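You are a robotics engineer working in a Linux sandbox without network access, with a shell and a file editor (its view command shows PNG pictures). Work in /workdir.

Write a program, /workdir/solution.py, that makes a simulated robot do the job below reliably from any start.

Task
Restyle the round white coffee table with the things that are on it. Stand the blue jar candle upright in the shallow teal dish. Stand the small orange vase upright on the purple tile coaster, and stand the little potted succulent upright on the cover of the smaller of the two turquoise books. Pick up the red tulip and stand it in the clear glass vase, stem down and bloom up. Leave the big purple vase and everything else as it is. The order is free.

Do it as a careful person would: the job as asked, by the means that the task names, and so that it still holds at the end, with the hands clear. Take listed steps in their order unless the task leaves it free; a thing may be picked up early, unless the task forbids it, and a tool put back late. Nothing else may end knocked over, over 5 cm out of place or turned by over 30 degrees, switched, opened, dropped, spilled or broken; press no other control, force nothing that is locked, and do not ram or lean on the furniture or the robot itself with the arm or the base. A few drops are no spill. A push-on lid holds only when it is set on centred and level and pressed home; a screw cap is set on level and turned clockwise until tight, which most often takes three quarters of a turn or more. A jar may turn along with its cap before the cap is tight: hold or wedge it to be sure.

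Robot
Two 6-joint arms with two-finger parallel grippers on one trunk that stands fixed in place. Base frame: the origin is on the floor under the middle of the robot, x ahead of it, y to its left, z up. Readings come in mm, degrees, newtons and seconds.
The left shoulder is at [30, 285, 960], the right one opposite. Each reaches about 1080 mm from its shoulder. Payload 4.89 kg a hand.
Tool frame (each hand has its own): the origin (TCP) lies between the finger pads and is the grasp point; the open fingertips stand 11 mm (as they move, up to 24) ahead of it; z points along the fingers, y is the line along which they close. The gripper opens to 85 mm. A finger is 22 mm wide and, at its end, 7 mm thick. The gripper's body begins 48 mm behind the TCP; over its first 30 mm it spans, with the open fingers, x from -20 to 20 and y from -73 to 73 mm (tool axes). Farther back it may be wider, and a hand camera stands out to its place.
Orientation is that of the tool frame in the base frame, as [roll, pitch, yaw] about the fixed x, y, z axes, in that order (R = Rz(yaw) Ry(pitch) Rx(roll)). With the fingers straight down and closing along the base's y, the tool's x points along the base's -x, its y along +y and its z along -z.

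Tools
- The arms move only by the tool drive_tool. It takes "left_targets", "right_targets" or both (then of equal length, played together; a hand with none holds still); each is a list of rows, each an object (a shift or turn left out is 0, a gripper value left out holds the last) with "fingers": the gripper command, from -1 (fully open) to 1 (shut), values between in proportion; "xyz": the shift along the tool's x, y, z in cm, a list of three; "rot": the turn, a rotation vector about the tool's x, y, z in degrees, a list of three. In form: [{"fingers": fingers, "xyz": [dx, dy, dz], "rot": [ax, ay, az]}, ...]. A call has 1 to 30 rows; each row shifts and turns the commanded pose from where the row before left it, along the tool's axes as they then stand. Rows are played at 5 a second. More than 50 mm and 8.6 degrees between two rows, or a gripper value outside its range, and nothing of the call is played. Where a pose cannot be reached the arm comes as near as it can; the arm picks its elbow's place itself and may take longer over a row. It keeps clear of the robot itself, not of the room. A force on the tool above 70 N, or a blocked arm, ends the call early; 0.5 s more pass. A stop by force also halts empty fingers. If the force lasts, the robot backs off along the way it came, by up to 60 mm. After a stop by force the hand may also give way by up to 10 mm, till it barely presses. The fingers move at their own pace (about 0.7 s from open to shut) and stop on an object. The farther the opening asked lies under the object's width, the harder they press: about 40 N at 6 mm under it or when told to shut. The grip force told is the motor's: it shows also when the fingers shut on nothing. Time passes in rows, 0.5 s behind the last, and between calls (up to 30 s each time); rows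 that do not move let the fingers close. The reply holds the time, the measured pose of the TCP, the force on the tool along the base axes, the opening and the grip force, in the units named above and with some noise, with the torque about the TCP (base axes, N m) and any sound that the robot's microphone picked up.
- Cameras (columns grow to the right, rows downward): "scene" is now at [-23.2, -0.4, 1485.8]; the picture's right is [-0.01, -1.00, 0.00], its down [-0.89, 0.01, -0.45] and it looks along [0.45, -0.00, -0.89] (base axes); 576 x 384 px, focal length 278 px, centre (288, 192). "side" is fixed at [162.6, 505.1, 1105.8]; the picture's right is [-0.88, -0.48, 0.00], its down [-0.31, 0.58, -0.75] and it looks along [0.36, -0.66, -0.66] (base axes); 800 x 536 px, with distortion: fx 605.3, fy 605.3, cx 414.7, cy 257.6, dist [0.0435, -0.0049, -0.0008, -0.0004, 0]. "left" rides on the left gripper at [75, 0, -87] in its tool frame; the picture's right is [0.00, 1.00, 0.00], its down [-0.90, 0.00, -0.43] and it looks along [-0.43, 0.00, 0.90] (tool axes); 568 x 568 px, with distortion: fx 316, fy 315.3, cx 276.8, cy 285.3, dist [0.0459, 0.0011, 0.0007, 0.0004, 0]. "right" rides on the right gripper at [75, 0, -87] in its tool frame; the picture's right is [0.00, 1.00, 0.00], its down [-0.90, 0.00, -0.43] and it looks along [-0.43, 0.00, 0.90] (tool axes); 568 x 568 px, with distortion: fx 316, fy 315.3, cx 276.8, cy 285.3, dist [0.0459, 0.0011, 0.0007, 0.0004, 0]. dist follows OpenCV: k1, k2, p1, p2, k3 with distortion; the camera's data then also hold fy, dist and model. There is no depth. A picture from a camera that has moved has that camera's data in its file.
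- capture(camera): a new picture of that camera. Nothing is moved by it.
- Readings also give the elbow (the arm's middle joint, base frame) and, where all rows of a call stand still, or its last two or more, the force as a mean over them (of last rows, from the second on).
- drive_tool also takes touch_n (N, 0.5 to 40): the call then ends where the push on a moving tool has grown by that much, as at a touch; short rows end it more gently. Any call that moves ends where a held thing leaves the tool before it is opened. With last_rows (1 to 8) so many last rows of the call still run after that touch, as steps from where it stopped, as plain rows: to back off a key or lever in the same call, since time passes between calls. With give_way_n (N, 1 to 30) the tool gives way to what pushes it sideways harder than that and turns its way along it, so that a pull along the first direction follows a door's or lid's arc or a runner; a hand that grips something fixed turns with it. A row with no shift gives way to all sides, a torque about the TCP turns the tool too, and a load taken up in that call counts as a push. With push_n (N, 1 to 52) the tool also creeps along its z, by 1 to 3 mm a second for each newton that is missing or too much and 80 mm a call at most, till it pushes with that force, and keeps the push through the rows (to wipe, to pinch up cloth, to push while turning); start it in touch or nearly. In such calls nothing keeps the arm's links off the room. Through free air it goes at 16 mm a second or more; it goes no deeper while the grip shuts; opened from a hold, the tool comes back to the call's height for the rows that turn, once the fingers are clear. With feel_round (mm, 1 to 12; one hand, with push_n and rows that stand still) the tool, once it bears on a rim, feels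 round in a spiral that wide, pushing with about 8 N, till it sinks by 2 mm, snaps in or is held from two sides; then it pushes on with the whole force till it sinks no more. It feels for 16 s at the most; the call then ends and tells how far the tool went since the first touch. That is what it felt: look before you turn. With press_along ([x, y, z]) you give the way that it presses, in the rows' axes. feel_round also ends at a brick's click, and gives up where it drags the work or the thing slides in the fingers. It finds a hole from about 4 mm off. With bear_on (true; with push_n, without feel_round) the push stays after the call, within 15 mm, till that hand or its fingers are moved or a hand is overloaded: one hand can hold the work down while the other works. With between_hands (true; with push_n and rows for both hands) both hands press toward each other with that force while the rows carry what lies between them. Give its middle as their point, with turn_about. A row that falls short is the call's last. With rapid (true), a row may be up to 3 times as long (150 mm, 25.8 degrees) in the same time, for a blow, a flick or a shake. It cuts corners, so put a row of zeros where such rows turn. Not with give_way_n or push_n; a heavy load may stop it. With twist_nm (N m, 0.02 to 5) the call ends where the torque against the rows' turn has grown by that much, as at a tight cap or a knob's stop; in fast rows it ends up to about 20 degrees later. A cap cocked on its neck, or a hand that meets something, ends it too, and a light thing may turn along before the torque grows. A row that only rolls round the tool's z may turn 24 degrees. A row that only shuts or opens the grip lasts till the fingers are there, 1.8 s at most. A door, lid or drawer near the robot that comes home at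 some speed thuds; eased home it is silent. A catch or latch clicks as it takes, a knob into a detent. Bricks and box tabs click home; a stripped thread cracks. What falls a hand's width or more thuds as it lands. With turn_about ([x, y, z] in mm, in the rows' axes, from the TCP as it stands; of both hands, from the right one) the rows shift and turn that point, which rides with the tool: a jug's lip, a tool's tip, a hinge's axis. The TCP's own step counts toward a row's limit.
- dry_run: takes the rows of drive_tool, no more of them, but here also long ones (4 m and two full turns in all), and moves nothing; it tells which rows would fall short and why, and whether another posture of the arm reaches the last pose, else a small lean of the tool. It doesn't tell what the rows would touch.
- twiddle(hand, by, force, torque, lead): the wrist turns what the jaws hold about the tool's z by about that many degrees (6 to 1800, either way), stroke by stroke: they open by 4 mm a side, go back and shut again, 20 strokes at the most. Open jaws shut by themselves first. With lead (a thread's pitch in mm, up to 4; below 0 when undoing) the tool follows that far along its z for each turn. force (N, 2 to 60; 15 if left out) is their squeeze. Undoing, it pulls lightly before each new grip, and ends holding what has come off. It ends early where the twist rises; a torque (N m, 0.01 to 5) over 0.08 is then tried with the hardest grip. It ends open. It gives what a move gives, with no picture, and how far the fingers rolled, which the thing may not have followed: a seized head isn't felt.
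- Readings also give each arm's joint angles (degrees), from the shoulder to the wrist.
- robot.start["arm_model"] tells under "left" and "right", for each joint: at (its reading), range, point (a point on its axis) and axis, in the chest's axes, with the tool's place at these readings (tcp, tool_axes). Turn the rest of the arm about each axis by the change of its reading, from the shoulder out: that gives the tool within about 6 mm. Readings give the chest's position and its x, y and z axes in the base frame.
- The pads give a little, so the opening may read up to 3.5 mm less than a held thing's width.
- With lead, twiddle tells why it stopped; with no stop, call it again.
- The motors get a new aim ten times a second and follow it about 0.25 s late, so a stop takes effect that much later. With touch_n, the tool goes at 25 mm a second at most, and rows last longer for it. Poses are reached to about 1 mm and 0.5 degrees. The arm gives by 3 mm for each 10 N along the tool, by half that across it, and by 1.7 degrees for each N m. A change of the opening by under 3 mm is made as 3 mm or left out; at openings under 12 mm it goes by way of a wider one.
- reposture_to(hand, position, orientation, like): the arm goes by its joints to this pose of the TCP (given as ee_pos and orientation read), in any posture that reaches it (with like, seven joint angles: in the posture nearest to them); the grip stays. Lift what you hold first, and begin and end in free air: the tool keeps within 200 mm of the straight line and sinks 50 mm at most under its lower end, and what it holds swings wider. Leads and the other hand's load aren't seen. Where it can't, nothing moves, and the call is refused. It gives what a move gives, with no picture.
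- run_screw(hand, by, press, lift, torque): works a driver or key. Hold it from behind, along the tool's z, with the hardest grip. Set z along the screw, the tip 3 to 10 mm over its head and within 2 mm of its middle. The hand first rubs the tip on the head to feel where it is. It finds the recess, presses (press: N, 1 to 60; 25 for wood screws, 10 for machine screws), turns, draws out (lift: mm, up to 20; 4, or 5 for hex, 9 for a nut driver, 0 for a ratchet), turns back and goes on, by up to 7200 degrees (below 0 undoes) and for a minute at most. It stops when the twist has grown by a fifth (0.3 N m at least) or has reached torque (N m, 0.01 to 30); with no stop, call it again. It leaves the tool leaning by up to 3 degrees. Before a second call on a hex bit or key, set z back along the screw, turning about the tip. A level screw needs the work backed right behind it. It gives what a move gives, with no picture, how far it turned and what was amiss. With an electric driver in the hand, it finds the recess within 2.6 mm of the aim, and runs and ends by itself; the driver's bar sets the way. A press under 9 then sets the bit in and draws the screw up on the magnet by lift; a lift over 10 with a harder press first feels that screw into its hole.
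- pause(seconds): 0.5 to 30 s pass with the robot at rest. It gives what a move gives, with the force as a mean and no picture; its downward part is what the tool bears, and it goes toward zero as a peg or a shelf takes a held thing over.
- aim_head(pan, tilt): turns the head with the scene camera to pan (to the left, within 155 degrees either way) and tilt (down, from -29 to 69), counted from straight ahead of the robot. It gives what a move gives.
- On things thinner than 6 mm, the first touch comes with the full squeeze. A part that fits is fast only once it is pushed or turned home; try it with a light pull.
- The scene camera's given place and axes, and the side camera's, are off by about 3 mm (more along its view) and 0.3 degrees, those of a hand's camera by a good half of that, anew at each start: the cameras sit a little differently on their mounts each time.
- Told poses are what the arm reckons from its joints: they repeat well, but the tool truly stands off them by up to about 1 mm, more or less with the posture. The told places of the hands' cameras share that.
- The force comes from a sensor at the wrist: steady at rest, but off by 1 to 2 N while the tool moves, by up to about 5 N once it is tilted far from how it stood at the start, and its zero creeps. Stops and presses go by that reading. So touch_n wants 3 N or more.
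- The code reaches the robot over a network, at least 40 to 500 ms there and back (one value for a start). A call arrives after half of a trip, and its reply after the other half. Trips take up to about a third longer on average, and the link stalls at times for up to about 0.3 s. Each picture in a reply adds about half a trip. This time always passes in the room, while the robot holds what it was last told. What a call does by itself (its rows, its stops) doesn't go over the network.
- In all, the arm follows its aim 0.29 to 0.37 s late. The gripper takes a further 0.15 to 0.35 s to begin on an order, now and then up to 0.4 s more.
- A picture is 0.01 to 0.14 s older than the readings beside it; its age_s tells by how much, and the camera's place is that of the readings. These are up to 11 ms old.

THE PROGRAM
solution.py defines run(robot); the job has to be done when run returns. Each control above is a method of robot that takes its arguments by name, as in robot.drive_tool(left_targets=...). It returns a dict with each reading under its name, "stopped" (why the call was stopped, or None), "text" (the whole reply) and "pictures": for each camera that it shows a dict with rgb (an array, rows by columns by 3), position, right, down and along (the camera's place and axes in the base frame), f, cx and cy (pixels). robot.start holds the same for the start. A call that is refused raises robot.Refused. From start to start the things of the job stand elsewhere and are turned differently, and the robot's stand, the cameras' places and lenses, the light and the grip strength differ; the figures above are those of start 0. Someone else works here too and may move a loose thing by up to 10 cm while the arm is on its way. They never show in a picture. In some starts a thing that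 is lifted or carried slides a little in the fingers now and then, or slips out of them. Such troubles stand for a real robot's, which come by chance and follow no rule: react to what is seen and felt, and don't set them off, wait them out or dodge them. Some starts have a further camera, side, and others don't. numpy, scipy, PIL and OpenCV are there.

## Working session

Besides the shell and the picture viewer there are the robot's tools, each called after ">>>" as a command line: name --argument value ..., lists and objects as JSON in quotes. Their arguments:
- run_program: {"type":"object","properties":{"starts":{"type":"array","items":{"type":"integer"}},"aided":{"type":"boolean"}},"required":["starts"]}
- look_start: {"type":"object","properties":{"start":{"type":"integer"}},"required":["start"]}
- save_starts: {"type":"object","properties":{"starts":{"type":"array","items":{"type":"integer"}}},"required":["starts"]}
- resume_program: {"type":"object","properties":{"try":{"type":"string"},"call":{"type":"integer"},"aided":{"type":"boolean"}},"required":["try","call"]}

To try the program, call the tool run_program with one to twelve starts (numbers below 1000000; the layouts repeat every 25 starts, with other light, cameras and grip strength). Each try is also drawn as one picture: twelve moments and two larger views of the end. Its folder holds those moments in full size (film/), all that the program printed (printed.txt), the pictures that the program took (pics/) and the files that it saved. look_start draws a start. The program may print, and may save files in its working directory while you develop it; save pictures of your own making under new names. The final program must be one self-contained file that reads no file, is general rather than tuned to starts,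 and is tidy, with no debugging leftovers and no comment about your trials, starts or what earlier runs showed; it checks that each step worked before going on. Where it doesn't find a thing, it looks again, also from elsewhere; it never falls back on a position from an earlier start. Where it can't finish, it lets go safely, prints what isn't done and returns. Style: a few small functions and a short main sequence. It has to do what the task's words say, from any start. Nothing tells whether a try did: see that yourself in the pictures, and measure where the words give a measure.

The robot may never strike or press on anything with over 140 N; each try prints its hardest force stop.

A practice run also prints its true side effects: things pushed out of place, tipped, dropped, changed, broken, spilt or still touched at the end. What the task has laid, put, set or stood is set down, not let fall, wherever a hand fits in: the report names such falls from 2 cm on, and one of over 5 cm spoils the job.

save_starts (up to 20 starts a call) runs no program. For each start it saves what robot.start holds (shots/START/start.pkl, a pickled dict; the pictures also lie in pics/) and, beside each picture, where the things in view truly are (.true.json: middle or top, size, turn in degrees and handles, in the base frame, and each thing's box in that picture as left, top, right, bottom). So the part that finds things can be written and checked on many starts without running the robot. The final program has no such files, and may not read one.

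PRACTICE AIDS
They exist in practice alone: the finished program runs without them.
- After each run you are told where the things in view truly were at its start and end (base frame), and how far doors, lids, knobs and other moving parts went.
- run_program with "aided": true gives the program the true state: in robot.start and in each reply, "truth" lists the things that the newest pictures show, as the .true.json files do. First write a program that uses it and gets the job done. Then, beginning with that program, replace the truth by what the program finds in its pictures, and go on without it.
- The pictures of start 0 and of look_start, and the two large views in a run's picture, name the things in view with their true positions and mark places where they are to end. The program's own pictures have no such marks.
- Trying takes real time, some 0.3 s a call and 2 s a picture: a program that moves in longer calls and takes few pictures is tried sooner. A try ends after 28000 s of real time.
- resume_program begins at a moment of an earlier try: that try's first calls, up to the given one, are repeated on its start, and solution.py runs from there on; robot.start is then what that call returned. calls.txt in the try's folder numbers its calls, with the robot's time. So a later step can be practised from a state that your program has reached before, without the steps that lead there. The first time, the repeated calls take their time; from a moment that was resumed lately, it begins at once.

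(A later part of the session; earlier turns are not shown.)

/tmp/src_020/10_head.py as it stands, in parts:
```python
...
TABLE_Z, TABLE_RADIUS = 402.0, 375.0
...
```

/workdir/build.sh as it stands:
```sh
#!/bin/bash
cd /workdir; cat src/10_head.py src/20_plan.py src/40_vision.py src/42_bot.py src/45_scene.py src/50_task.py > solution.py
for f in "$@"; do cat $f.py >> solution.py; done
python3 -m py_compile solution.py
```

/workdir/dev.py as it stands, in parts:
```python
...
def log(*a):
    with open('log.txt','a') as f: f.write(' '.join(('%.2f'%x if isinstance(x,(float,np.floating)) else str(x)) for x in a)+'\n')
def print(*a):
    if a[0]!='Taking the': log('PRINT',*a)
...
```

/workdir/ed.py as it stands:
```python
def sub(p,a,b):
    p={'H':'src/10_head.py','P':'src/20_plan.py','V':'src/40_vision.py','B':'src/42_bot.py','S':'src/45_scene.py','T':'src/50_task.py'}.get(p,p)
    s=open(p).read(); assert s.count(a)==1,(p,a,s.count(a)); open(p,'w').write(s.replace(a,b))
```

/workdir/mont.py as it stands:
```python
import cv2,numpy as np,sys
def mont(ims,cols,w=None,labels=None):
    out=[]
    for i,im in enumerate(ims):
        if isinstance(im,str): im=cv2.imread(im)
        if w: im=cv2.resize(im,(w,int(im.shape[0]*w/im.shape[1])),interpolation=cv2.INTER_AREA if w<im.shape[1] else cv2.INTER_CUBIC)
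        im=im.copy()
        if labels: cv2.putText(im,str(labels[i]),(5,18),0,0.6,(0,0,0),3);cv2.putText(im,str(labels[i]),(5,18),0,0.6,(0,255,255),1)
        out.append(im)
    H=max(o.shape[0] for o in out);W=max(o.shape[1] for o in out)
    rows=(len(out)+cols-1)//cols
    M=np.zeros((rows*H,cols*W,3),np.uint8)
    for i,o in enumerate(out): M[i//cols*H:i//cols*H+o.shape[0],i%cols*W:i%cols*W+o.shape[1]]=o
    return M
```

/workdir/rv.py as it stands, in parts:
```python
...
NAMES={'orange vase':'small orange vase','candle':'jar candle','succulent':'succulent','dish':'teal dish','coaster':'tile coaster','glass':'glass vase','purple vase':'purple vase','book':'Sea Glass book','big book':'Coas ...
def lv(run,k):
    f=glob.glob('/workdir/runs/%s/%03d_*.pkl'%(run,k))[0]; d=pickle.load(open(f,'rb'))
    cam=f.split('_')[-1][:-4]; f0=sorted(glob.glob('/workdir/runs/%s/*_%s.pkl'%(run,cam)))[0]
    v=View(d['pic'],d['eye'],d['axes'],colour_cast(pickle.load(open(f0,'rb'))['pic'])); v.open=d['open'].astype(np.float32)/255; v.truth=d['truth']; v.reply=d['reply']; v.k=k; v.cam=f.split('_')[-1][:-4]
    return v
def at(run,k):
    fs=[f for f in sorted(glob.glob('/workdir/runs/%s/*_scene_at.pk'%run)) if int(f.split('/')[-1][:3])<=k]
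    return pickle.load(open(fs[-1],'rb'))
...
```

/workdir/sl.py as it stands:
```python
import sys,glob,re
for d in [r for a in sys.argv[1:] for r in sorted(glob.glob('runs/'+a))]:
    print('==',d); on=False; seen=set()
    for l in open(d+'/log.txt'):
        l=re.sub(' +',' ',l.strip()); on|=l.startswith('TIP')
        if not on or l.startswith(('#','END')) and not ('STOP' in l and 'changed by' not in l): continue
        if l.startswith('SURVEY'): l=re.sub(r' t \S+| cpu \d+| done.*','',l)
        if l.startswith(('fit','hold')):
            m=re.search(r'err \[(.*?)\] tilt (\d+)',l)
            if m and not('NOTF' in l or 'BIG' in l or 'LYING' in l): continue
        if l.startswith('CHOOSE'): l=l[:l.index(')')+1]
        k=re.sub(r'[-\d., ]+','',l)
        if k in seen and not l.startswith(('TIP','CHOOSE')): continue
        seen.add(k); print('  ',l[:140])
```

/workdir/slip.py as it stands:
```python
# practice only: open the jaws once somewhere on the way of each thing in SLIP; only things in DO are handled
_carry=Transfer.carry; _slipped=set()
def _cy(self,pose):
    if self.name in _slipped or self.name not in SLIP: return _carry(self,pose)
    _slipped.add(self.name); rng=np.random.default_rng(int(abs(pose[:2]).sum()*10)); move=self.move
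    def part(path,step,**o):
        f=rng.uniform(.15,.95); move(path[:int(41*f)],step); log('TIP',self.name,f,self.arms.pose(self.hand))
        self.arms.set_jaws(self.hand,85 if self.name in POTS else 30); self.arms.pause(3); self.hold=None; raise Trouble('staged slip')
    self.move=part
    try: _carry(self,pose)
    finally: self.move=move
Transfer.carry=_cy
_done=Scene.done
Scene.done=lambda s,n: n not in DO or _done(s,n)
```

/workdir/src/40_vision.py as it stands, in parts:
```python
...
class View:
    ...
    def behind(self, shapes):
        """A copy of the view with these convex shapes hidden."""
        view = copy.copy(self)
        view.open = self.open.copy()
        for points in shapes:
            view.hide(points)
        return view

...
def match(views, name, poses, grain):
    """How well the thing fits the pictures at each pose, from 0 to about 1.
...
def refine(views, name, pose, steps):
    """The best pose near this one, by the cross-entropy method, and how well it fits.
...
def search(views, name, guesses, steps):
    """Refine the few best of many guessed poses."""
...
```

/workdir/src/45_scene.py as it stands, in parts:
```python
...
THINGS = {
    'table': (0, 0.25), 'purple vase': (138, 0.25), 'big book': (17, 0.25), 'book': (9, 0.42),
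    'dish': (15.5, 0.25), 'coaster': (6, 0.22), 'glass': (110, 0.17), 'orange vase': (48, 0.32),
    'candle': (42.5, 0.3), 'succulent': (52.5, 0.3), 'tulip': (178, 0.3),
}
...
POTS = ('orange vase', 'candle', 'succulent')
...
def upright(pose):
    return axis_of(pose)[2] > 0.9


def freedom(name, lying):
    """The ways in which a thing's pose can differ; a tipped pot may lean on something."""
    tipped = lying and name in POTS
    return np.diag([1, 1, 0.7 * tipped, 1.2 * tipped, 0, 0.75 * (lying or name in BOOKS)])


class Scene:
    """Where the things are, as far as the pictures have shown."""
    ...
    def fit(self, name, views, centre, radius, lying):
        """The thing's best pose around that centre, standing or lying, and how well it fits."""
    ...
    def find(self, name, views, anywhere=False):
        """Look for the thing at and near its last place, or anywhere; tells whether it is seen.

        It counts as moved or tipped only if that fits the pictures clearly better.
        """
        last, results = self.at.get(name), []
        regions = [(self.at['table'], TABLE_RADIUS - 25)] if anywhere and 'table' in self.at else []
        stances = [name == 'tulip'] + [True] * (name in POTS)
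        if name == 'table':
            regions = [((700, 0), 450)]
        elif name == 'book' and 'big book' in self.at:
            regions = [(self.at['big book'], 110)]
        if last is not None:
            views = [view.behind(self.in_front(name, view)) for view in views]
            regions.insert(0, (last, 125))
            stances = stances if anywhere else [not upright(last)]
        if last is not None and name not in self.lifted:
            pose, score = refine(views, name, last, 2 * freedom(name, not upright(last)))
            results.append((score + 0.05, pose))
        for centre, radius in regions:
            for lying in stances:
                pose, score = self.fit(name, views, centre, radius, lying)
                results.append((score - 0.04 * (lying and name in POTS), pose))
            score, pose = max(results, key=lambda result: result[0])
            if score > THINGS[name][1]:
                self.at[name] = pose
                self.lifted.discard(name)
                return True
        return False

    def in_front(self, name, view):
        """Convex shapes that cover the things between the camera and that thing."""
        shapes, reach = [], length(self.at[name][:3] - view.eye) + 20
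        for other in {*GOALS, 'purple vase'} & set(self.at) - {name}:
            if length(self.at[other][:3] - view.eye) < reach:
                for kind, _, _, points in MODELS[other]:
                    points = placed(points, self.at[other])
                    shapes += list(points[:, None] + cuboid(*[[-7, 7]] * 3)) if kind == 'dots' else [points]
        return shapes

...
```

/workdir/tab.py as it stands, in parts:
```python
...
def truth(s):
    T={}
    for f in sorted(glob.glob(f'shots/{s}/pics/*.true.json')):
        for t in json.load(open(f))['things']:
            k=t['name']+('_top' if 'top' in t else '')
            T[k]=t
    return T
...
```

```bash
cd /workdir; python3 sl.py '021_start54' '021_start7*' '021_start94' | cut -c1-150; python3 sl.py '021_start53' '021_start6*' '021_start8*' '021_start92' | grep -v 'staged\|SURVEY' | cut -c1-120
```

```text
== runs/021_start54
   TIP orange vase 0.85 [673.1 250.3 520.4 16.5 45.2]
   PRINT Trouble: staged slip
   fit orange vase [11, 12, 13] [699.6 208.4 453.1 -55.8 0. 207.1] 0.62 err [0.6 3.4 3.1] tilt 52 LYING
   SURVEY pic 13 missing []
   CHOOSE orange vase coaster left (6, 35, 3, 47)
   CHOOSE candle dish left (4, 30, 0, 56)
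   PRINT Trouble: it has slid too far in the jaws
   CHOOSE candle dish left (4, 15, 0, 55)
   TIP candle 0.74 [ 638.8 13.4 530. -140.5 14.9]
   CHOOSE candle dish left (0, -15, 0, 55)
   CHOOSE succulent book right (8, 45, 0, 55)
   TIP succulent 0.37 [ 725.7 -241.2 716.2 47.1 44.7]
   SOUND ['heard: thud']
   fit succulent [79, 80, 81] [ 740.3 -222.1 450.9 -78. 0. 260.9] 0.48 err [2.3 0.9 4.9] tilt 79 LYING
   PRINT Trouble: there is no room to take it or to set it down
   PRINT Not done: succulent
== runs/021_start77
   TIP orange vase 0.45 [706.7 246.5 532.5 7.1 45. ]
   PRINT Trouble: staged slip
   fit orange vase [11, 12, 13] [ 709.2 245.9 485.5 -139.2 0. 116.4] 0.50 err [-0.8 -1.1 1.5] tilt 0 LYING
   SURVEY pic 13 missing []
   PRINT Trouble: there is no room to take it or to set it down
   CHOOSE orange vase coaster left (8, 45, 2, 46)
   #44 91.80 l [703.4 245.8 522.2 10.1 44.7] F [0.6, 0.6, 4.4] w 72.80 STOP stopped in row 5 (left hand): the held thing left the tool; the com
   PRINT Trouble: stopped in row 5 (left hand): the held thing left the tool; the commanded pose is now the measured one
   CHOOSE candle dish left (4, 30, 0, 56)
   TIP candle 0.50 [570.2 42.7 535.6 -66.9 30. ]
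   fit candle [31, 32, 33] [571.2 -21.9 440.1 -87.5 0. 183. ] 0.63 err [-1.8 0.1 1.1] tilt 89 LYING
   CHOOSE candle table left (-25.0, 75, 0, 58)
   CHOOSE candle dish left (-25.0, -75, 0, 58)
   PRINT Trouble: it has slid too far in the jaws
   CHOOSE succulent book right (8, 45, 0, 55)
   TIP succulent 0.25 [ 717.3 -276. 670.3 72.6 44.9]
   SOUND ['heard: thud']
   CHOOSE succulent book right (8, 45, 0, 55)
   CHOOSE orange vase coaster left (8, 45, 2, 46)
   CHOOSE candle dish left (4, 30, 0, 56)
   PRINT All four things stand in their places.
== runs/021_start78
   TIP orange vase 0.78 [ 604.3 292.3 520.1 -118.9 44.9]
   PRINT Trouble: staged slip
   fit orange vase [15, 16, 17] [ 617.9 190.8 444.4 -111. 0. 203.5] 0.65 err [1.9 1.8 1.4] tilt 111 LYING
   SURVEY pic 17 missing []
   PRINT Trouble: there is no room to take it or to set it down
   CHOOSE candle dish left (4, 30, 0, 56)
   TIP candle 0.30 [520.6 20.8 517.8 -45.5 30.2]
   CHOOSE candle dish left (4, 30, 0, 56)
   CHOOSE succulent book right (5, 35, 0, 57)
   TIP succulent 0.26 [ 668.3 -254.3 636.1 62. 34.7]
   SOUND ['heard: thud']
   CHOOSE succulent book right (5, 35, 0, 57)
   CHOOSE orange vase table left (-40.0, 120, 0, 43)
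   CHOOSE orange vase coaster left (-25.0, -75, 0, 43)
   fit orange vase [98, 99, 100] [586.7 16.6 450.1 -66.3 0. 303.3] 0.56 err [5.7 4.6 8.1] tilt 111 BIG LYING
   CHOOSE orange vase coaster left (-20.0, -60, 0, 44)
   hold orange vase [111, 112, 113] slid 0.00 [587.1 16.8 489.6 -60.5 0. -55.1] 0.53 err [6.1 3.8 7.6] tilt 111 BIG
   fit coaster [117, 118, 119] [557.3 308.8 408. 0. 0. 0. ] 0.09 err [ 1.3 -0.2 0. ] tilt 0 NOTFOUND
   PRINT Trouble: it did not come to rest on the coaster
   CHOOSE orange vase coaster left (-25.0, -75, 0, 43)
   PRINT All four things stand in their places.
== runs/021_start94
   TIP orange vase 0.69 [ 598.5 232.8 520.2 -118.5 35.2]
   PRINT Trouble: staged slip
   fit orange vase [11, 12, 13] [613.1 152. 445.5 -89.8 0. 206.7] 0.65 err [-0.9 3. 1.5] tilt 87 LYING
   SURVEY pic 13 missing []
   PRINT Trouble: there is no room to take it or to set it down
   CHOOSE candle dish left (4, 30, 0, 56)
   TIP candle 0.72 [564.3 -5.1 525.7 -34.2 30.2]
   CHOOSE candle dish left (4, 15, 0, 55)
   CHOOSE succulent book right (6, -45, 0, 55)
   TIP succulent 0.51 [ 450.7 -130.9 664. 59.9 -45.4]
   SOUND ['heard: thud, thud, thud']
   fit tulip [53, 54, 55] [418. -14. 421. -87. 0. 172.1] 0.00 err [107.1 -20.5 370. ] tilt 24 BIG NOTFOUND
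   SURVEY pic 59 missing ['tulip']
   CHOOSE succulent book left (0, 20, 0, 60)
   PRINT Trouble: it has slid too far in the jaws
   CHOOSE succulent book left (5, 35, 0, 57)
   CHOOSE orange vase table left (-30.0, 90, 0, 43)
   #230 517.10 l [611.5 157.5 491.9 -65.2 3.2] F [-0.7, 0.1, 7.3] w 59.50 STOP stopped in row 5 (left hand): the held thing left the tool; the 
   PRINT Trouble: it slipped out of the jaws
   CHOOSE orange vase coaster left (4, -35, -3, 47)
   fit coaster [127, 128, 129] [549.5 258. 408. 0. 0. 0. ] 0.11 err [4.5 0. 0. ] tilt 0 NOTFOUND
   PRINT All four things stand in their places.
== runs/021_start53
   TIP orange vase 0.57 [ 636.8 244.3 529.7 -120.4 45.1]
   fit orange vase [16, 17, 18] [598.4 219.5 450.8 -69.3 0. 109.3] 0.66 err [0.4 3.5 3.8] tilt 64 LYING
   CHOOSE orange vase coaster left (6, 35, 3, 47)
   CHOOSE candle dish left (4, 30, 0, 56)
   TIP candle 0.36 [523. 22.2 521.2 -70.8 30.1]
   CHOOSE candle dish left (4, 15, 0, 55)
   CHOOSE succulent book right (8, 45, 0, 55)
   TIP succulent 0.70 [657. -7.9 646.3 5.6 44.5]
   SOUND ['heard: thud']
   fit succulent [74, 75, 76] [ 680.8 -145.8 449.2 -73.3 0. 190.2] 0.51 err [1.8 4.2 3.2] tilt 79 LYING
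   CHOOSE succulent book right (5, 35, 0, 57)
   PRINT All four things stand in their places.
== runs/021_start64
   TIP orange vase 0.32 [735.6 182.7 542.7 -44.5 45.4]
   CHOOSE orange vase coaster left (6, 35, 3, 47)
   fit orange vase [15] [725.7 190.6 489.3 -1.8 0. 242.5] 0.60 err [-7.3 -2.4 5.3] tilt 0 BIG
   CHOOSE candle dish left (4, 30, 0, 56)
   TIP candle 0.21 [598.4 -11.3 514.1 -69.6 30.1]
   CHOOSE candle dish left (4, 15, 0, 55)
   CHOOSE succulent book right (5, 35, 0, 57)
   TIP succulent 0.42 [ 690.7 -202. 717.8 33.8 35. ]
   SOUND ['heard: thud']
   CHOOSE succulent book right (8, 45, 0, 55)
   PRINT All four things stand in their places.
== runs/021_start67
   TIP orange vase 0.31 [741.3 98.6 545.1 -2.3 45.3]
   CHOOSE orange vase coaster left (6, 35, 3, 47)
   CHOOSE candle dish right (4, 30, 0, 56)
   TIP candle 0.24 [ 601. -146.6 508.2 -113. 30.2]
   CHOOSE candle dish right (4, 30, 0, 56)
   CHOOSE succulent book right (8, 45, 0, 55)
   CHOOSE succulent book right (8, 45, 0, 55)
   TIP succulent 0.44 [ 697.4 -106.9 626.5 4.2 45.2]
   SOUND ['heard: thud']
   fit succulent [67, 68, 69] [ 639.7 -198.9 444.4 -83.3 0. 140.3] 0.51 err [ 1.7 -0.9 -1.6] tilt 79 LYING
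   CHOOSE succulent table left (-30.0, 90, 0, 55)
   CHOOSE succulent book right (8, 45, 0, 55)
   PRINT All four things stand in their places.
== runs/021_start82
   TIP orange vase 0.58 [688. 238.1 529.3 12.1 45.3]
   fit orange vase [11, 12, 13] [659.4 203. 451.2 -71.5 0. 103.6] 0.63 err [2.4 1. 4.2] tilt 63 LYING
   CHOOSE orange vase coaster left (6, 35, 3, 47)
   CHOOSE candle dish left (4, 30, 0, 56)
   TIP candle 0.23 [ 588. -30.8 517. -130.7 29.5]
   CHOOSE candle dish left (4, 15, 0, 55)
   CHOOSE succulent book right (5, 35, 0, 57)
   CHOOSE succulent book right (5, 35, 0, 57)
   TIP succulent 0.32 [ 704.7 -266.2 692. 47.8 34.9]
   SOUND ['heard: thud']
   CHOOSE succulent book right (5, 35, 0, 57)
   PRINT All four things stand in their places.
== runs/021_start88
   TIP orange vase 0.85 [ 565.2 288.1 517. -117.7 35. ]
   fit orange vase [11, 12, 13] [607.6 209.5 443.8 -90.1 0. 225.8] 0.63 err [ 2.6 0.5 -0.2] tilt 87 LYING
   PRINT Trouble: there is no room to take it or to set it down
   CHOOSE orange vase coaster left (-25.0, -75, 0, 43)
   CHOOSE candle dish left (4, 30, 0, 56)
   TIP candle 0.31 [ 524.4 -7.3 513.8 -130.7 30.1]
   CHOOSE candle dish left (4, 15, 0, 55)
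   CHOOSE succulent book right (8, 45, 0, 55)
   TIP succulent 0.19 [ 676.6 -253.3 586.9 75.2 45.2]
   SOUND ['heard: thud']
   CHOOSE succulent book right (8, 45, 0, 55)
   PRINT All four things stand in their places.
== runs/021_start92
   TIP orange vase 0.27 [746.1 99.4 545.9 1.2 45. ]
   CHOOSE orange vase coaster left (6, 35, 3, 47)
   fit coaster [24, 25, 26] [624.6 197.5 408. 0. 0. 0. ] 0.33 err [ 9.6 -1.5 0. ] tilt 0 BIG
   CHOOSE candle dish right (4, 30, 0, 56)
   CHOOSE candle dish left (4, 30, 0, 56)
   TIP candle 0.15 [ 670.3 -145.1 514.8 -59.3 29.7]
   CHOOSE candle dish right (4, 30, 0, 56)
   CHOOSE succulent book right (8, 45, 0, 55)
   TIP succulent 0.41 [ 693.4 -255.9 705.2 25.7 44.9]
   SOUND ['heard: thud']
   CHOOSE succulent book left (8, 45, 0, 55)
   PRINT All four things stand in their places.
```

```bash
cd /workdir && cat > up.py <<'E'
# margin of the standing fit over the lying fit for things that truly stand
from rv import *
part=int(sys.argv[1]); R={}
C=[('021_start77',13),('021_start64',13),('019_start53',75)]+[(d[5:],k) for d in sorted(glob.glob('runs/020_*')+glob.glob('runs/015_*')) for k in [int(x) for x in re.findall(r'SURVEY t \S+ pic (\d+)',open(d+'/log.txt').read())][::4]]
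for i,(run,k) in list(enumerate(C))[part::2]:
    V0=[lv(run,k-j) for j in (2,1,0)]; T=V0[-1].truth
    for n in POTS:
        t=T[NAMES[n]]
        if t['tilt']>5: continue
        sc=Scene(); sc.at=at(run,k); sc.at[n]=np.r_[t['centre'],0,0,0.]; V=V0 if k==3 else [v.behind(sc.in_front(n,v)) for v in V0]
        (p,a),(q,b)=[sc.fit(n,V,sc.at[n]+3,60,l) for l in (False,True)]
        R.setdefault(n,[]).append(b-a)
        if b-a>.02: print(run,k,n,'up %.2f'%a,p[:3]-t['centre'],'lying %.2f'%b,q[:3]-t['centre'],'tilt %.0f'%q[3])
for n in R: print(n,len(R[n]),(100*np.percentile(R[n],[0,50,90,100])).round(1))
E
python3 up.py 0 > /tmp/a & python3 up.py 1 > /tmp/b; wait; cat /tmp/a /tmp/b
```

```text
021_start77 13 orange vase up 0.69 [-2.   1.1  0. ] lying 0.71 [-3.6  1.6  2.1] tilt -3
orange vase 25 [-9.6 -5.   1.4  2.4]
candle 24 [-21.   -6.6  -2.4   1. ]
succulent 26 [-12.8  -6.4  -3.9  -3.2]
021_start64 13 orange vase up 0.65 [2.6 0.5 0. ] lying 0.71 [-1.3  2.9  5.4] tilt 1
015_start66 3 orange vase up 0.64 [4.  0.7 0. ] lying 0.68 [0.7 2.1 3.1] tilt -4
orange vase 26 [-9.7 -5.2  1.6  5.9]
candle 25 [-23.5  -9.6  -3.1   0.7]
succulent 26 [-12.8  -7.5  -4.6  -1.6]
```

```bash
cd /workdir && grep -n 'hold orange\|fit orange\|SURVEY\|CHOOSE\|#4[0-9] ' runs/021_start77/log.txt | head -30 | cut -c1-170; python3 - <<'E'
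from rv import *
run,k,n='021_start77',13,'orange vase'
sc=Scene(); sc.at=at(run,k); print(sc.at['big book'],sc.at['book'],at(run,3)['big book']); V=[lv(run,k-j) for j in (2,1,0)]; print(V[-1].truth[NAMES['big book']])
sc.at[n]=np.r_[846,132,541,0,0,0.]
W=[v.behind(sc.in_front(n,v)) for v in V]
for c,r in ((sc.at[n],125),(sc.at['table'],350)):
    for l in (False,True): p,s=sc.fit(n,W,c,r,l); print(r,l,p,'%.2f'%s)
E
```

```text
3:SURVEY t 5.10 pic 3 cpu 14 missing [] done ['tulip'] 
4:CHOOSE orange vase coaster left (8, 45, 2, 46) [0. 0. 0.] [847.2 133.1 500.  -10.   45. ] [613.4 313.8 460.   20.   45. ]
7:    fit orange vase [4] [848.6 131.4 502.    0.    0.    0. ] 0.52 err [-1.4  0.4  0. ] tilt 0  
9:    fit orange vase [5] [848.6 131.1 502.    0.    0.    0. ] 0.53 err [-1.4  0.1  0. ] tilt 0  
11:    fit orange vase [6] [848.  131.9 502.    0.    0.    0. ] 0.53 err [-2.   0.9  0. ] tilt 0  
15:    hold orange vase [8, 9, 10] slid 3.00 [845.2 132.2 542.   -0.    0.    0.1] 0.52 err [-4.8  1.2  0. ] tilt 0
25:    fit orange vase [11, 12, 13] [ 709.2  245.9  485.5 -139.2    0.   116.4] 0.50 err [-0.8 -1.1  1.5] tilt 0  LYING
26:SURVEY t 55.40 pic 13 cpu 8 missing [] done ['tulip'] 
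28:SURVEY t 55.40 pic 16 cpu 9 missing [] done ['tulip'] 
29:CHOOSE orange vase coaster left (8, 45, 2, 46) [0. 0. 0.] [706.3 247.6 482.   10.   45. ] [614.5 313.5 460.   20.   45. ]
32:    fit orange vase [17] [708.1 247.  484.    0.    0.    0. ] 0.58 err [-1.9  0.   0. ] tilt 0  
34:    fit orange vase [18] [705.6 246.2 484.    0.    0.    0. ] 0.58 err [-4.4 -0.8  0. ] tilt 0  
36:    fit orange vase [19] [704.3 246.  484.    0.    0.    0. ] 0.55 err [-5.7 -1.   0. ] tilt 0  
37:  #41 87.90 l [702.5 245.3 481.2  10.   45.2] F [-0.3, 0.7, 4.2] w 85.20 
38:  #43 jaws 0 -> 83.20 29.10 [-0.1, 0.8, 5.6]
39:  #44 91.80 l [703.4 245.8 522.2  10.1  44.7] F [0.6, 0.6, 4.4] w 72.80 STOP stopped in row 5 (left hand): the held thing left the tool; the commanded p
41:  #46 94.60 l [703.2 246.1 522.3  10.1  44.8] F [0.3, 0.3, 4.0] w 69.60 STOP stopped in row 3 (left hand): the force on the tool changed by as much as w
42:  #48 jaws 85 -> 84.80 0.20 [0.0, 0.1, 3.5]
43:  #49 99.80 l [672.4 240.3 554.4  10.1  44.9] F [-0.3, 0.8, 3.3] w 84.80 
47:SURVEY t 105.40 pic 23 cpu 9 missing [] done ['tulip'] 
48:CHOOSE candle dish left (4, 30, 0, 56) [0. 0. 0.] [569.9   5.7 458.  -70.   30. ] [564.4 139.5 464.  -70.   30. ]
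70:SURVEY t 149.50 pic 33 cpu 8 missing [] done ['tulip'] 
71:CHOOSE candle table left (-25.0, 75, 0, 58) [-150.  -50.    0.] [572.  -37.3 440.8 -87.  -12.5] [ 568.8  -10.1  439.7 -150.   -12.5]
91:SURVEY t 204.90 pic 49 cpu 10 missing [] done ['tulip'] 
92:CHOOSE candle dish left (-25.0, -75, 0, 58) [0. 0. 0.] [566.3  -8.9 441.8  31.   14.1] [ 564.   139.5  466.  -110.   -75. ]
113:SURVEY t 261.90 pic 65 cpu 9 missing [] done ['tulip'] 
114:CHOOSE succulent book right (8, 45, 0, 55) [-25. -20.   0.] [ 727.8 -233.1  457.   120.    45. ] [828.7 131.8 509.   10.   45. ]
137:SURVEY t 297.20 pic 75 cpu 9 missing [] done ['tulip'] 
138:CHOOSE succulent book right (8, 45, 0, 55) [-30.   0.   0.] [ 700.3 -267.8  457.   120.    45. ] [825.3 153.1 509.   20.   45. ]
164:SURVEY t 355.60 pic 91 cpu 8 missing [] done ['succulent', 'tulip'] 
[814.8 168.3 419.    0.    0.   91.4] [854.1 151.1 445.    0.    0.   85.7] [814.2 168.7 419.    0.    0.   91.6]
{'name': 'Coastal Houses book', 'centre': [820.0, 171.0, 419.0], 'size': [295.0, 225.0, 34.0], 'yaw': -88.0, 'tilt': 0, 'foot_top_z': [402.0, 436.0]}
125 False [746.2 234.  484.    0.    0.    0. ] 0.23
125 True [ 708.4  247.4  487.6 -139.5    0.   141.5] 0.52
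350 False [708. 248. 484.   0.   0.   0.] 0.69
350 True [706.9 248.6 487.3  -2.5   0.  256.6] 0.70
```

```bash
cd /workdir && cat > ce.py <<'E'
# errors of the three close-in fits along and across the heading, and widths
import re,glob,sys,numpy as np
np.set_printoptions(suppress=True,precision=1,linewidth=200)
R={}
for d in [r for a in sys.argv[1:] for r in sorted(glob.glob('runs/'+a))]:
    F=[]
    for l in open(d+'/log.txt'):
        if l.startswith('CHOOSE'):
            m=re.match(r'CHOOSE (.*?) (\w+) (left|right) \((.*?)\) \[.*?\] \[(.*?)\]',l); name=m[1]; pick=np.array(m[5].split(),float); F=[]; g=m[4].split(',')[1]
        m=re.match(r'    fit (.*?) \[\d+\] \[(.*?)\] (\S+) err \[(.*?)\] tilt (\d+)',l)
        if m and m[1]==name and name!='tulip' and int(m[5])<5:
            e=np.array(m[4].split(),float); a=np.radians(pick[3]); F.append([e[0]*np.cos(a)+e[1]*np.sin(a),e[1]*np.cos(a)-e[0]*np.sin(a)])
        m=re.search(r'jaws 0 -> (\S+)',l)
        if m and len(F)==3: R.setdefault((name,g),[]).append(np.r_[np.array(F).T.ravel(),float(m[1])])
for k,a in sorted(R.items()):
    a=np.array(a)
    if len(a)>3: print(k,len(a),'\n mean',a.mean(0),'sd',a.std(0),'\n min',a.min(0),'max',a.max(0))
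E
python3 ce.py '015_*' '019_*' '02*'
```

```text
('candle', ' 15') 15 
 mean [ 0.2  0.3  0.3 -0.   0.1  0.1 74.3] sd [1.1 1.2 1.1 0.5 0.5 0.5 0.7] 
 min [-2.1 -2.6 -2.8 -1.1 -1.1 -0.6 73.2] max [ 2.1  2.1  2.   1.   1.   0.9 74.9]
('candle', ' 30') 43 
 mean [-0.   0.8  1.1  0.   0.1  0.1 74.3] sd [1.5 1.5 1.7 0.5 0.4 0.3 0.5] 
 min [-3.2 -2.5 -1.8 -0.7 -0.7 -0.6 73.5] max [ 3.5  4.3  6.9  1.2  1.1  0.8 74.9]
('orange vase', ' 35') 13 
 mean [-0.9 -1.5 -1.9  0.2  0.2  0.2 83.7] sd [2.4 2.5 1.7 0.5 0.5 0.3 1. ] 
 min [-5.5 -7.6 -5.2 -0.7 -1.1 -0.3 82.1] max [ 2.3  2.   0.9  1.3  1.1  0.9 84.8]
('orange vase', ' 45') 38 
 mean [-0.3 -0.4 -1.3  0.4  0.5  0.4 83.6] sd [1.9 2.2 2.  0.4 0.5 0.4 0.8] 
 min [-4.4 -4.5 -5.8 -0.5 -0.6 -0.3 82. ] max [ 4.5  4.6  3.5  1.4  1.3  1.1 84.9]
('succulent', ' 35') 13 
 mean [-0.5  0.1  0.2  0.3 -0.1  0.3 82.4] sd [1.9 2.6 1.6 0.7 0.8 0.7 0.5] 
 min [-3.3 -4.1 -2.5 -0.8 -2.4 -1.3 81.6] max [ 3.2  4.8  2.6  1.9  0.9  1.1 82.8]
('succulent', ' 45') 37 
 mean [ 0.2 -0.4 -1.2  0.1 -0.4 -0.3 81.9] sd [2.1 3.2 3.3 0.6 0.6 0.6 0.6] 
 min [-4.2 -5.9 -7.  -0.9 -1.8 -1.6 81.1] max [ 3.9  5.2  4.3  2.1  0.9  1.6 82.9]
```

```bash
cd /workdir && python3 - <<'E'
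s=open('src/45_scene.py').read()
a=s.index("        last, results = self.at.get(name), []"); b=s.index("    def in_front(")
s=s[:a]+'''        last, best, score = self.at.get(name), None, THINGS[name][1]
        regions = [(self.at['table'], TABLE_RADIUS - 25)] if anywhere and 'table' in self.at else []
        stances = [name == 'tulip'] + [True] * (name in POTS)
        if name == 'table':
            regions = [((700, 0), 450)]
        elif name == 'book' and 'big book' in self.at:
            regions = [(self.at['big book'], 110)]
        if last is not None:
            views = [view.behind(self.in_front(name, view)) for view in views]
            regions.insert(0, (last, 125))
            stances = stances if anywhere else [not upright(last)]
        if last is not None and name not in self.lifted:
            pose, fit = refine(views, name, last, 2 * freedom(name, not upright(last)))
            if fit + 0.05 > score:
                best, score = pose, fit + 0.05
        for centre, radius in regions:
            for lying in stances:
                tipped, (pose, fit) = lying and name in POTS, self.fit(name, views, centre, radius, lying)
                if fit - 0.04 * tipped > score and not (tipped and upright(pose)):
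                    best, score = pose, fit - 0.04 * tipped
            if best is not None and (name not in POTS or upright(best)):
                break
        if best is not None:
            self.at[name] = best
            self.lifted.discard(name)
        return best is not None

'''+s[b:]
open('src/45_scene.py','w').write(s)
E
python3 ly.py 0 > /tmp/a & python3 ly.py 1 > /tmp/b; wait; cat /tmp/a /tmp/b | grep -c . ; cat /tmp/a /tmp/b | grep '<<<\|NOT'; python3 rg.py 0 '020_start[78]*' > /tmp/a & python3 rg.py 1 '020_start[78]*' > /tmp/b; wait; cat /tmp/a /tmp/b
```

```text
49
17 54 27 succ tilt 79 fit 66 e [ 3.  4. -2.] s0.50 yaw 48 was 39 3s  <<<
19 53 13 oran tilt 111 fit 92 e [0. 6. 6.] s0.62 yaw 332 was 133 5s  <<<
19 53 49 oran tilt 180 fit 178 e [-1.  2.  9.] s0.63 yaw 277 was 45 5s  <<<
17 57 10 oran tilt 16 fit 0 e [-1. -1. -4.] s0.60 yaw 0 was 0 2s  <<<
19 53 33 oran tilt 119 fit 121 e [-0.  4.  8.] s0.64 yaw 145 was 330 5s  <<<

orange vase 24 found 24 err [1.4 2.4 2.8] score [42. 47. 54.]
coaster 7 found 7 err [2.1 2.9 3.3] score [41. 42. 46.]
coaster low 7 found 7 err [5.5 7.  7.3] score [21. 26. 32.]
candle 27 found 27 err [1.4 3.4 4.1] score [41. 47. 51.]
succulent 22 found 22 err [2.2 4.3 4.6] score [35. 36. 45.]
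book 7 found 7 err [1.5 3.6 4.1] score [53. 53. 57.]
book low 7 found 7 err [3.  3.5 3.7] score [53. 53. 57.]
tulip 21 found 21 err [2.4 3.1 3.6] score [55. 55. 56.]
glass 7 found 7 err [2.4 4.6 4.8] score [18. 18. 29.]
glass low 7 found 7 err [3.1 4.3 5.1] score [17. 19. 24.]
dish 6 found 6 err [1.  2.2 2.9] score [62. 62. 71.]
dish low 6 found 6 err [1.1 2.6 3.2] score [55. 55. 57.]
020_start89 [14, 15, 16] coaster low False e53 s0.02 | 
orange vase 24 found 24 err [1.5 2.6 3.1] score [42. 47. 54.]
coaster 7 found 7 err [2.2 3.1 3.4] score [45. 46. 47.]
coaster low 7 found 6 err [5.3 6.6 6.8] score [30. 31. 32.]
candle 27 found 27 err [1.  2.5 3.2] score [41. 49. 53.]
succulent 22 found 22 err [3.4 6.2 8.4] score [35. 39. 46.]
book 7 found 7 err [1.5 3.6 4.2] score [53. 53. 57.]
book low 7 found 7 err [3.  3.5 3.6] score [53. 53. 57.]
tulip 21 found 21 err [2.4 3.1 3.5] score [55. 55. 56.]
glass 7 found 7 err [3.4 3.9 4.2] score [20. 20. 30.]
glass low 7 found 7 err [3.3 4.2 5.1] score [20. 21. 25.]
dish 6 found 6 err [1.  2.1 2.8] score [60. 61. 69.]
dish low 6 found 6 err [2.1 3.2 3.7] score [54. 55. 57.]
```

```bash
cd /workdir && sed -i "s/f=rng.uniform(.15,.95)/f=rng.uniform(.5 if self.name=='candle' else .25,.9)/" slip.py && ./build.sh dev slip && echo "SLIP=DO=['orange vase','candle','succulent']" >> solution.py
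```

```text
(no output)
```

>>> run_program --starts '[50,51,55,56,58,59,60,62,66,70]' --aided true

```text
start 50: the program ran to its end; ended at 417 s after 206 calls; force stops 0; side effects: none; picture: runs/022_start50/film.png
truly, at the start (base frame, mm): jar candle middle [582.0, -183.0, 444.0], turned 110.0 degrees; teal dish middle [465.0, 16.0, 418.0], turned -90.0 degrees; small orange vase middle [750.0, 6.0, 502.0], turned -90.0 degrees; tile coaster middle [500.0, 161.0, 408.0], turned -90.0 degrees; succulent middle [630.0, -359.0, 454.0], turned -90.0 degrees; Sea Glass book middle [755.0, 26.0, 445.0], turned -94.0 degrees; red tulip middle [356.0, -99.0, 421.0], turned -90.0 degrees; glass vase middle [500.0, -319.0, 512.0], turned -90.0 degrees; Coastal Houses book middle [720.0, 46.0, 419.0], turned -88.0 degrees; flowering branch middle [753.0, -193.0, 676.0], turned -90.0 degrees; purple vase middle [750.0, -215.0, 540.0], turned -90.0 degrees
truly, at the end (base frame, mm): jar candle middle [462.0, 14.0, 450.0], turned 142.0 degrees; teal dish middle [463.0, 15.0, 418.0], turned -90.0 degrees; small orange vase middle [500.0, 160.0, 462.0], turned -155.0 degrees; tile coaster middle [500.0, 161.0, 408.0], turned -90.0 degrees; succulent middle [757.0, 22.0, 506.0], turned -31.0 degrees; Sea Glass book middle [755.0, 26.0, 445.0], turned -94.0 degrees; red tulip middle [356.0, -99.0, 421.0], turned -90.0 degrees; flowering branch middle [753.0, -193.0, 676.0], turned -90.0 degrees; glass vase middle [500.0, -321.0, 512.0], turned -87.0 degrees

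start 51: the program ran to its end; ended at 422 s after 224 calls; force stops 0; side effects: none; picture: runs/022_start51/film.png
truly, at the start (base frame, mm): jar candle middle [672.0, -104.0, 444.0], turned -51.0 degrees; teal dish middle [627.0, 55.0, 418.0], turned -90.0 degrees; small orange vase middle [912.0, 45.0, 502.0], turned -90.0 degrees; tile coaster middle [662.0, 200.0, 408.0], turned -90.0 degrees; succulent middle [792.0, -320.0, 454.0], turned -90.0 degrees; Sea Glass book middle [917.0, 65.0, 445.0], turned -94.0 degrees; red tulip middle [518.0, -60.0, 421.0], turned -90.0 degrees; glass vase middle [662.0, -280.0, 512.0], turned -90.0 degrees; flowering branch middle [915.0, -154.0, 676.0], turned -90.0 degrees; Coastal Houses book middle [882.0, 85.0, 419.0], turned -88.0 degrees; purple vase middle [912.0, -176.0, 540.0], turned -90.0 degrees
truly, at the end (base frame, mm): jar candle middle [625.0, 50.0, 450.0], turned 101.0 degrees; teal dish middle [625.0, 53.0, 418.0], turned -89.0 degrees; small orange vase middle [658.0, 197.0, 462.0], turned -73.0 degrees; tile coaster middle [662.0, 200.0, 408.0], turned -90.0 degrees; succulent middle [919.0, 62.0, 506.0], turned -128.0 degrees; Sea Glass book middle [917.0, 65.0, 445.0], turned -94.0 degrees; red tulip middle [518.0, -60.0, 421.0], turned -90.0 degrees

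start 55: the program ran to its end; ended at 429 s after 203 calls; force stops 0; side effects: none; picture: runs/022_start55/film.png
truly, at the start (base frame, mm): jar candle middle [615.0, -70.0, 444.0], turned 142.0 degrees; teal dish middle [565.0, 120.0, 418.0], turned -90.0 degrees; small orange vase middle [850.0, 110.0, 502.0], turned -90.0 degrees; tile coaster middle [573.0, 291.0, 408.0], turned 86.0 degrees; succulent middle [730.0, -255.0, 454.0], turned -90.0 degrees; Sea Glass book middle [855.0, 130.0, 445.0], turned -94.0 degrees; red tulip middle [456.0, 5.0, 421.0], turned -90.0 degrees; glass vase middle [600.0, -215.0, 512.0], turned -90.0 degrees; Coastal Houses book middle [820.0, 150.0, 419.0], turned -88.0 degrees; flowering branch middle [853.0, -89.0, 676.0], turned -90.0 degrees; purple vase middle [850.0, -111.0, 540.0], turned -90.0 degrees
truly, at the end (base frame, mm): jar candle middle [566.0, 122.0, 450.0], turned 139.0 degrees; teal dish middle [565.0, 120.0, 418.0], turned -90.0 degrees; small orange vase middle [577.0, 292.0, 462.0], turned -87.0 degrees; tile coaster middle [573.0, 291.0, 408.0], turned 86.0 degrees; succulent middle [854.0, 130.0, 506.0], turned -159.0 degrees; Sea Glass book middle [855.0, 130.0, 445.0], turned -94.0 degrees; red tulip middle [456.0, 5.0, 421.0], turned -90.0 degrees

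start 56: the program ran to its end; ended at 433 s after 132 calls; force stops 0; side effects: vase orange tipped; vase orange was dropped, not set down; small orange vase was let fall 7 cm into its place; picture: runs/022_start56/film.png
truly, at the start (base frame, mm): jar candle middle [445.0, -90.0, 444.0], turned -89.0 degrees; teal dish middle [465.0, 106.0, 418.0], turned -90.0 degrees; small orange vase middle [750.0, 96.0, 502.0], turned -90.0 degrees; tile coaster middle [524.0, 254.0, 408.0], turned -78.0 degrees; succulent middle [630.0, -269.0, 454.0], turned -90.0 degrees; Sea Glass book middle [755.0, 116.0, 445.0], turned -94.0 degrees; red tulip middle [356.0, -9.0, 421.0], turned -90.0 degrees; glass vase top [500.0, -229.0, 414.0], turned -90.0 degrees; glass vase middle [500.0, -229.0, 512.0], turned -90.0 degrees; flowering branch middle [753.0, -103.0, 676.0], turned -90.0 degrees; purple vase middle [750.0, -125.0, 540.0], turned -90.0 degrees; Coastal Houses book middle [720.0, 136.0, 419.0], turned -88.0 degrees
truly, at the end (base frame, mm): jar candle middle [445.0, -90.0, 444.0], turned -89.0 degrees; teal dish middle [465.0, 106.0, 418.0], turned -90.0 degrees; small orange vase middle [504.0, 204.0, 454.0], turned -102.0 degrees; tile coaster middle [524.0, 254.0, 408.0], turned -78.0 degrees; succulent middle [630.0, -269.0, 454.0], turned -90.0 degrees; Sea Glass book middle [755.0, 116.0, 445.0], turned -94.0 degrees; red tulip middle [356.0, -9.0, 421.0], turned -90.0 degrees

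start 58: the program ran to its end; ended at 368 s after 171 calls; force stops 0; side effects: succulent tipped; succulent was dropped, not set down; picture: runs/022_start58/film.png
truly, at the start (base frame, mm): jar candle middle [663.0, -143.0, 444.0], turned -51.0 degrees; teal dish middle [606.0, 30.0, 418.0], turned 0.0 degrees; small orange vase middle [850.0, 44.0, 502.0], turned -90.0 degrees; tile coaster middle [604.0, 212.0, 408.0], turned 59.0 degrees; succulent middle [730.0, -321.0, 454.0], turned -90.0 degrees; Sea Glass book middle [855.0, 64.0, 445.0], turned -94.0 degrees; red tulip middle [414.0, -28.0, 421.0], turned 90.0 degrees; glass vase top [600.0, -281.0, 414.0], turned -90.0 degrees; glass vase middle [600.0, -281.0, 512.0], turned -90.0 degrees; purple vase middle [850.0, -177.0, 540.0], turned -90.0 degrees; flowering branch middle [853.0, -155.0, 676.0], turned -90.0 degrees; Coastal Houses book middle [820.0, 84.0, 419.0], turned -88.0 degrees
truly, at the end (base frame, mm): jar candle middle [604.0, 32.0, 450.0], turned -58.0 degrees; teal dish middle [605.0, 33.0, 418.0], turned -2.0 degrees; small orange vase middle [609.0, 209.0, 462.0], turned -92.0 degrees; tile coaster middle [604.0, 212.0, 408.0], turned 59.0 degrees; succulent middle [728.0, -178.0, 446.0], turned -26.0 degrees; Sea Glass book middle [855.0, 64.0, 445.0], turned -94.0 degrees; red tulip middle [414.0, -28.0, 421.0], turned 90.0 degrees

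start 59: the program ran to its end; ended at 418 s after 194 calls; force stops 0; side effects: none; picture: runs/022_start59/film.png
truly, at the start (base frame, mm): jar candle middle [749.0, -101.0, 444.0], turned -29.0 degrees; teal dish middle [654.0, 137.0, 418.0], turned 80.0 degrees; small orange vase middle [906.0, 95.0, 502.0], turned -90.0 degrees; tile coaster middle [687.0, 293.0, 408.0], turned 4.0 degrees; succulent middle [786.0, -270.0, 454.0], turned -90.0 degrees; Sea Glass book middle [911.0, 115.0, 445.0], turned -94.0 degrees; red tulip middle [512.0, -10.0, 421.0], turned -90.0 degrees; glass vase top [676.0, -253.0, 414.0], turned 91.0 degrees; glass vase middle [676.0, -253.0, 512.0], turned 91.0 degrees; flowering branch middle [909.0, -104.0, 676.0], turned -90.0 degrees; purple vase middle [906.0, -126.0, 540.0], turned -90.0 degrees; Coastal Houses book middle [876.0, 135.0, 419.0], turned -88.0 degrees
truly, at the end (base frame, mm): jar candle middle [653.0, 142.0, 450.0], turned -22.0 degrees; teal dish middle [653.0, 140.0, 418.0], turned 81.0 degrees; small orange vase middle [690.0, 290.0, 462.0], turned -51.0 degrees; tile coaster middle [687.0, 293.0, 408.0], turned 4.0 degrees; succulent middle [913.0, 116.0, 506.0], turned -8.0 degrees; Sea Glass book middle [911.0, 115.0, 445.0], turned -94.0 degrees; red tulip middle [512.0, -10.0, 421.0], turned -90.0 degrees

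start 60: the program ran to its end; ended at 354 s after 209 calls; force stops 0; side effects: none; picture: runs/022_start60/film.png
truly, at the start (base frame, mm): jar candle middle [653.0, -113.0, 444.0], turned -21.0 degrees; teal dish middle [515.0, 101.0, 418.0], turned -90.0 degrees; small orange vase middle [800.0, 91.0, 502.0], turned -90.0 degrees; tile coaster middle [568.0, 291.0, 408.0], turned -95.0 degrees; succulent middle [680.0, -274.0, 454.0], turned -90.0 degrees; Sea Glass book middle [805.0, 111.0, 445.0], turned -94.0 degrees; red tulip middle [406.0, -14.0, 421.0], turned -90.0 degrees; glass vase middle [556.0, -258.0, 512.0], turned 3.0 degrees; flowering branch middle [803.0, -108.0, 676.0], turned -90.0 degrees; Coastal Houses book middle [770.0, 131.0, 419.0], turned -88.0 degrees; purple vase middle [800.0, -130.0, 540.0], turned -90.0 degrees
truly, at the end (base frame, mm): jar candle middle [512.0, 102.0, 450.0], turned -24.0 degrees; teal dish middle [514.0, 100.0, 418.0], turned -90.0 degrees; small orange vase middle [563.0, 287.0, 462.0], turned -24.0 degrees; tile coaster middle [568.0, 291.0, 408.0], turned -95.0 degrees; succulent middle [779.0, 131.0, 506.0], turned -174.0 degrees; Sea Glass book middle [805.0, 111.0, 445.0], turned -94.0 degrees; red tulip middle [406.0, -14.0, 421.0], turned -90.0 degrees; glass vase middle [556.0, -258.0, 512.0], turned 3.0 degrees

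start 62: the program ran to its end; ended at 522 s after 241 calls; force stops 0; side effects: none; picture: runs/022_start62/film.png
truly, at the start (base frame, mm): jar candle middle [555.0, -39.0, 444.0], turned 19.0 degrees; teal dish middle [515.0, 106.0, 418.0], turned -90.0 degrees; small orange vase middle [800.0, 96.0, 502.0], turned -90.0 degrees; tile coaster middle [550.0, 251.0, 408.0], turned -90.0 degrees; succulent middle [680.0, -269.0, 454.0], turned -90.0 degrees; Sea Glass book middle [805.0, 116.0, 445.0], turned -94.0 degrees; red tulip middle [406.0, -9.0, 421.0], turned -90.0 degrees; glass vase top [544.0, -206.0, 414.0], turned 161.0 degrees; flowering branch middle [803.0, -103.0, 676.0], turned -90.0 degrees; Coastal Houses book middle [770.0, 136.0, 419.0], turned -88.0 degrees; glass vase middle [544.0, -206.0, 512.0], turned 161.0 degrees; purple vase middle [800.0, -125.0, 540.0], turned -90.0 degrees
truly, at the end (base frame, mm): jar candle middle [516.0, 106.0, 450.0], turned -71.0 degrees; teal dish middle [515.0, 106.0, 418.0], turned -90.0 degrees; small orange vase middle [552.0, 254.0, 462.0], turned -81.0 degrees; tile coaster middle [546.0, 253.0, 408.0], turned -91.0 degrees; succulent middle [780.0, 135.0, 506.0], turned -135.0 degrees; Sea Glass book middle [805.0, 116.0, 445.0], turned -94.0 degrees; red tulip middle [406.0, -9.0, 421.0], turned -90.0 degrees

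start 66: the program ran to its end; ended at 631 s after 278 calls; force stops 0; side effects: vase orange tipped; candle jar tipped; candle jar was dropped, not set down; jar candle was let fall 10 cm into its place; picture: runs/022_start66/film.png
truly, at the start (base frame, mm): jar candle middle [742.0, -98.0, 444.0], turned 123.0 degrees; teal dish middle [647.0, 105.0, 418.0], turned -90.0 degrees; small orange vase middle [932.0, 95.0, 502.0], turned -90.0 degrees; tile coaster middle [682.0, 250.0, 408.0], turned -90.0 degrees; succulent middle [812.0, -270.0, 454.0], turned -90.0 degrees; Sea Glass book middle [937.0, 115.0, 445.0], turned -94.0 degrees; red tulip middle [538.0, -10.0, 421.0], turned -90.0 degrees; glass vase middle [682.0, -230.0, 512.0], turned -90.0 degrees; Coastal Houses book middle [902.0, 135.0, 419.0], turned -88.0 degrees; flowering branch middle [935.0, -104.0, 676.0], turned -90.0 degrees; purple vase middle [932.0, -126.0, 540.0], turned -90.0 degrees
truly, at the end (base frame, mm): jar candle middle [737.0, -43.0, 438.0], turned -143.0 degrees; teal dish middle [642.0, 105.0, 418.0], turned -88.0 degrees; small orange vase middle [746.0, 151.0, 443.0], turned -139.0 degrees; tile coaster middle [682.0, 250.0, 408.0], turned -90.0 degrees; succulent middle [924.0, 114.0, 506.0], turned 68.0 degrees; Sea Glass book middle [937.0, 115.0, 445.0], turned -94.0 degrees; red tulip middle [538.0, -10.0, 421.0], turned -90.0 degrees

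start 70: the program ran to its end; ended at 472 s after 225 calls; force stops 0; side effects: jar candle was let fall 5 cm into its place; picture: runs/022_start70/film.png
truly, at the start (base frame, mm): jar candle middle [594.0, -187.0, 444.0], turned -70.0 degrees; teal dish middle [565.0, -22.0, 418.0], turned -90.0 degrees; small orange vase middle [850.0, -32.0, 502.0], turned -90.0 degrees; tile coaster middle [609.0, 152.0, 408.0], turned 98.0 degrees; succulent middle [730.0, -397.0, 454.0], turned -90.0 degrees; Sea Glass book middle [855.0, -12.0, 445.0], turned -94.0 degrees; red tulip middle [456.0, -137.0, 421.0], turned -90.0 degrees; glass vase top [594.0, -329.0, 414.0], turned -74.0 degrees; glass vase middle [594.0, -329.0, 512.0], turned -74.0 degrees; purple vase middle [850.0, -253.0, 540.0], turned -90.0 degrees; flowering branch middle [853.0, -231.0, 676.0], turned -90.0 degrees; Coastal Houses book middle [820.0, 8.0, 419.0], turned -88.0 degrees
truly, at the end (base frame, mm): jar candle middle [562.0, -15.0, 450.0], turned 153.0 degrees; teal dish middle [562.0, -18.0, 418.0], turned -92.0 degrees; small orange vase middle [607.0, 147.0, 462.0], turned -56.0 degrees; tile coaster middle [609.0, 152.0, 408.0], turned 98.0 degrees; succulent middle [859.0, -12.0, 506.0], turned -104.0 degrees; Sea Glass book middle [855.0, -12.0, 445.0], turned -94.0 degrees; red tulip middle [456.0, -137.0, 421.0], turned -90.0 degrees; glass vase middle [594.0, -329.0, 512.0], turned -74.0 degrees
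```

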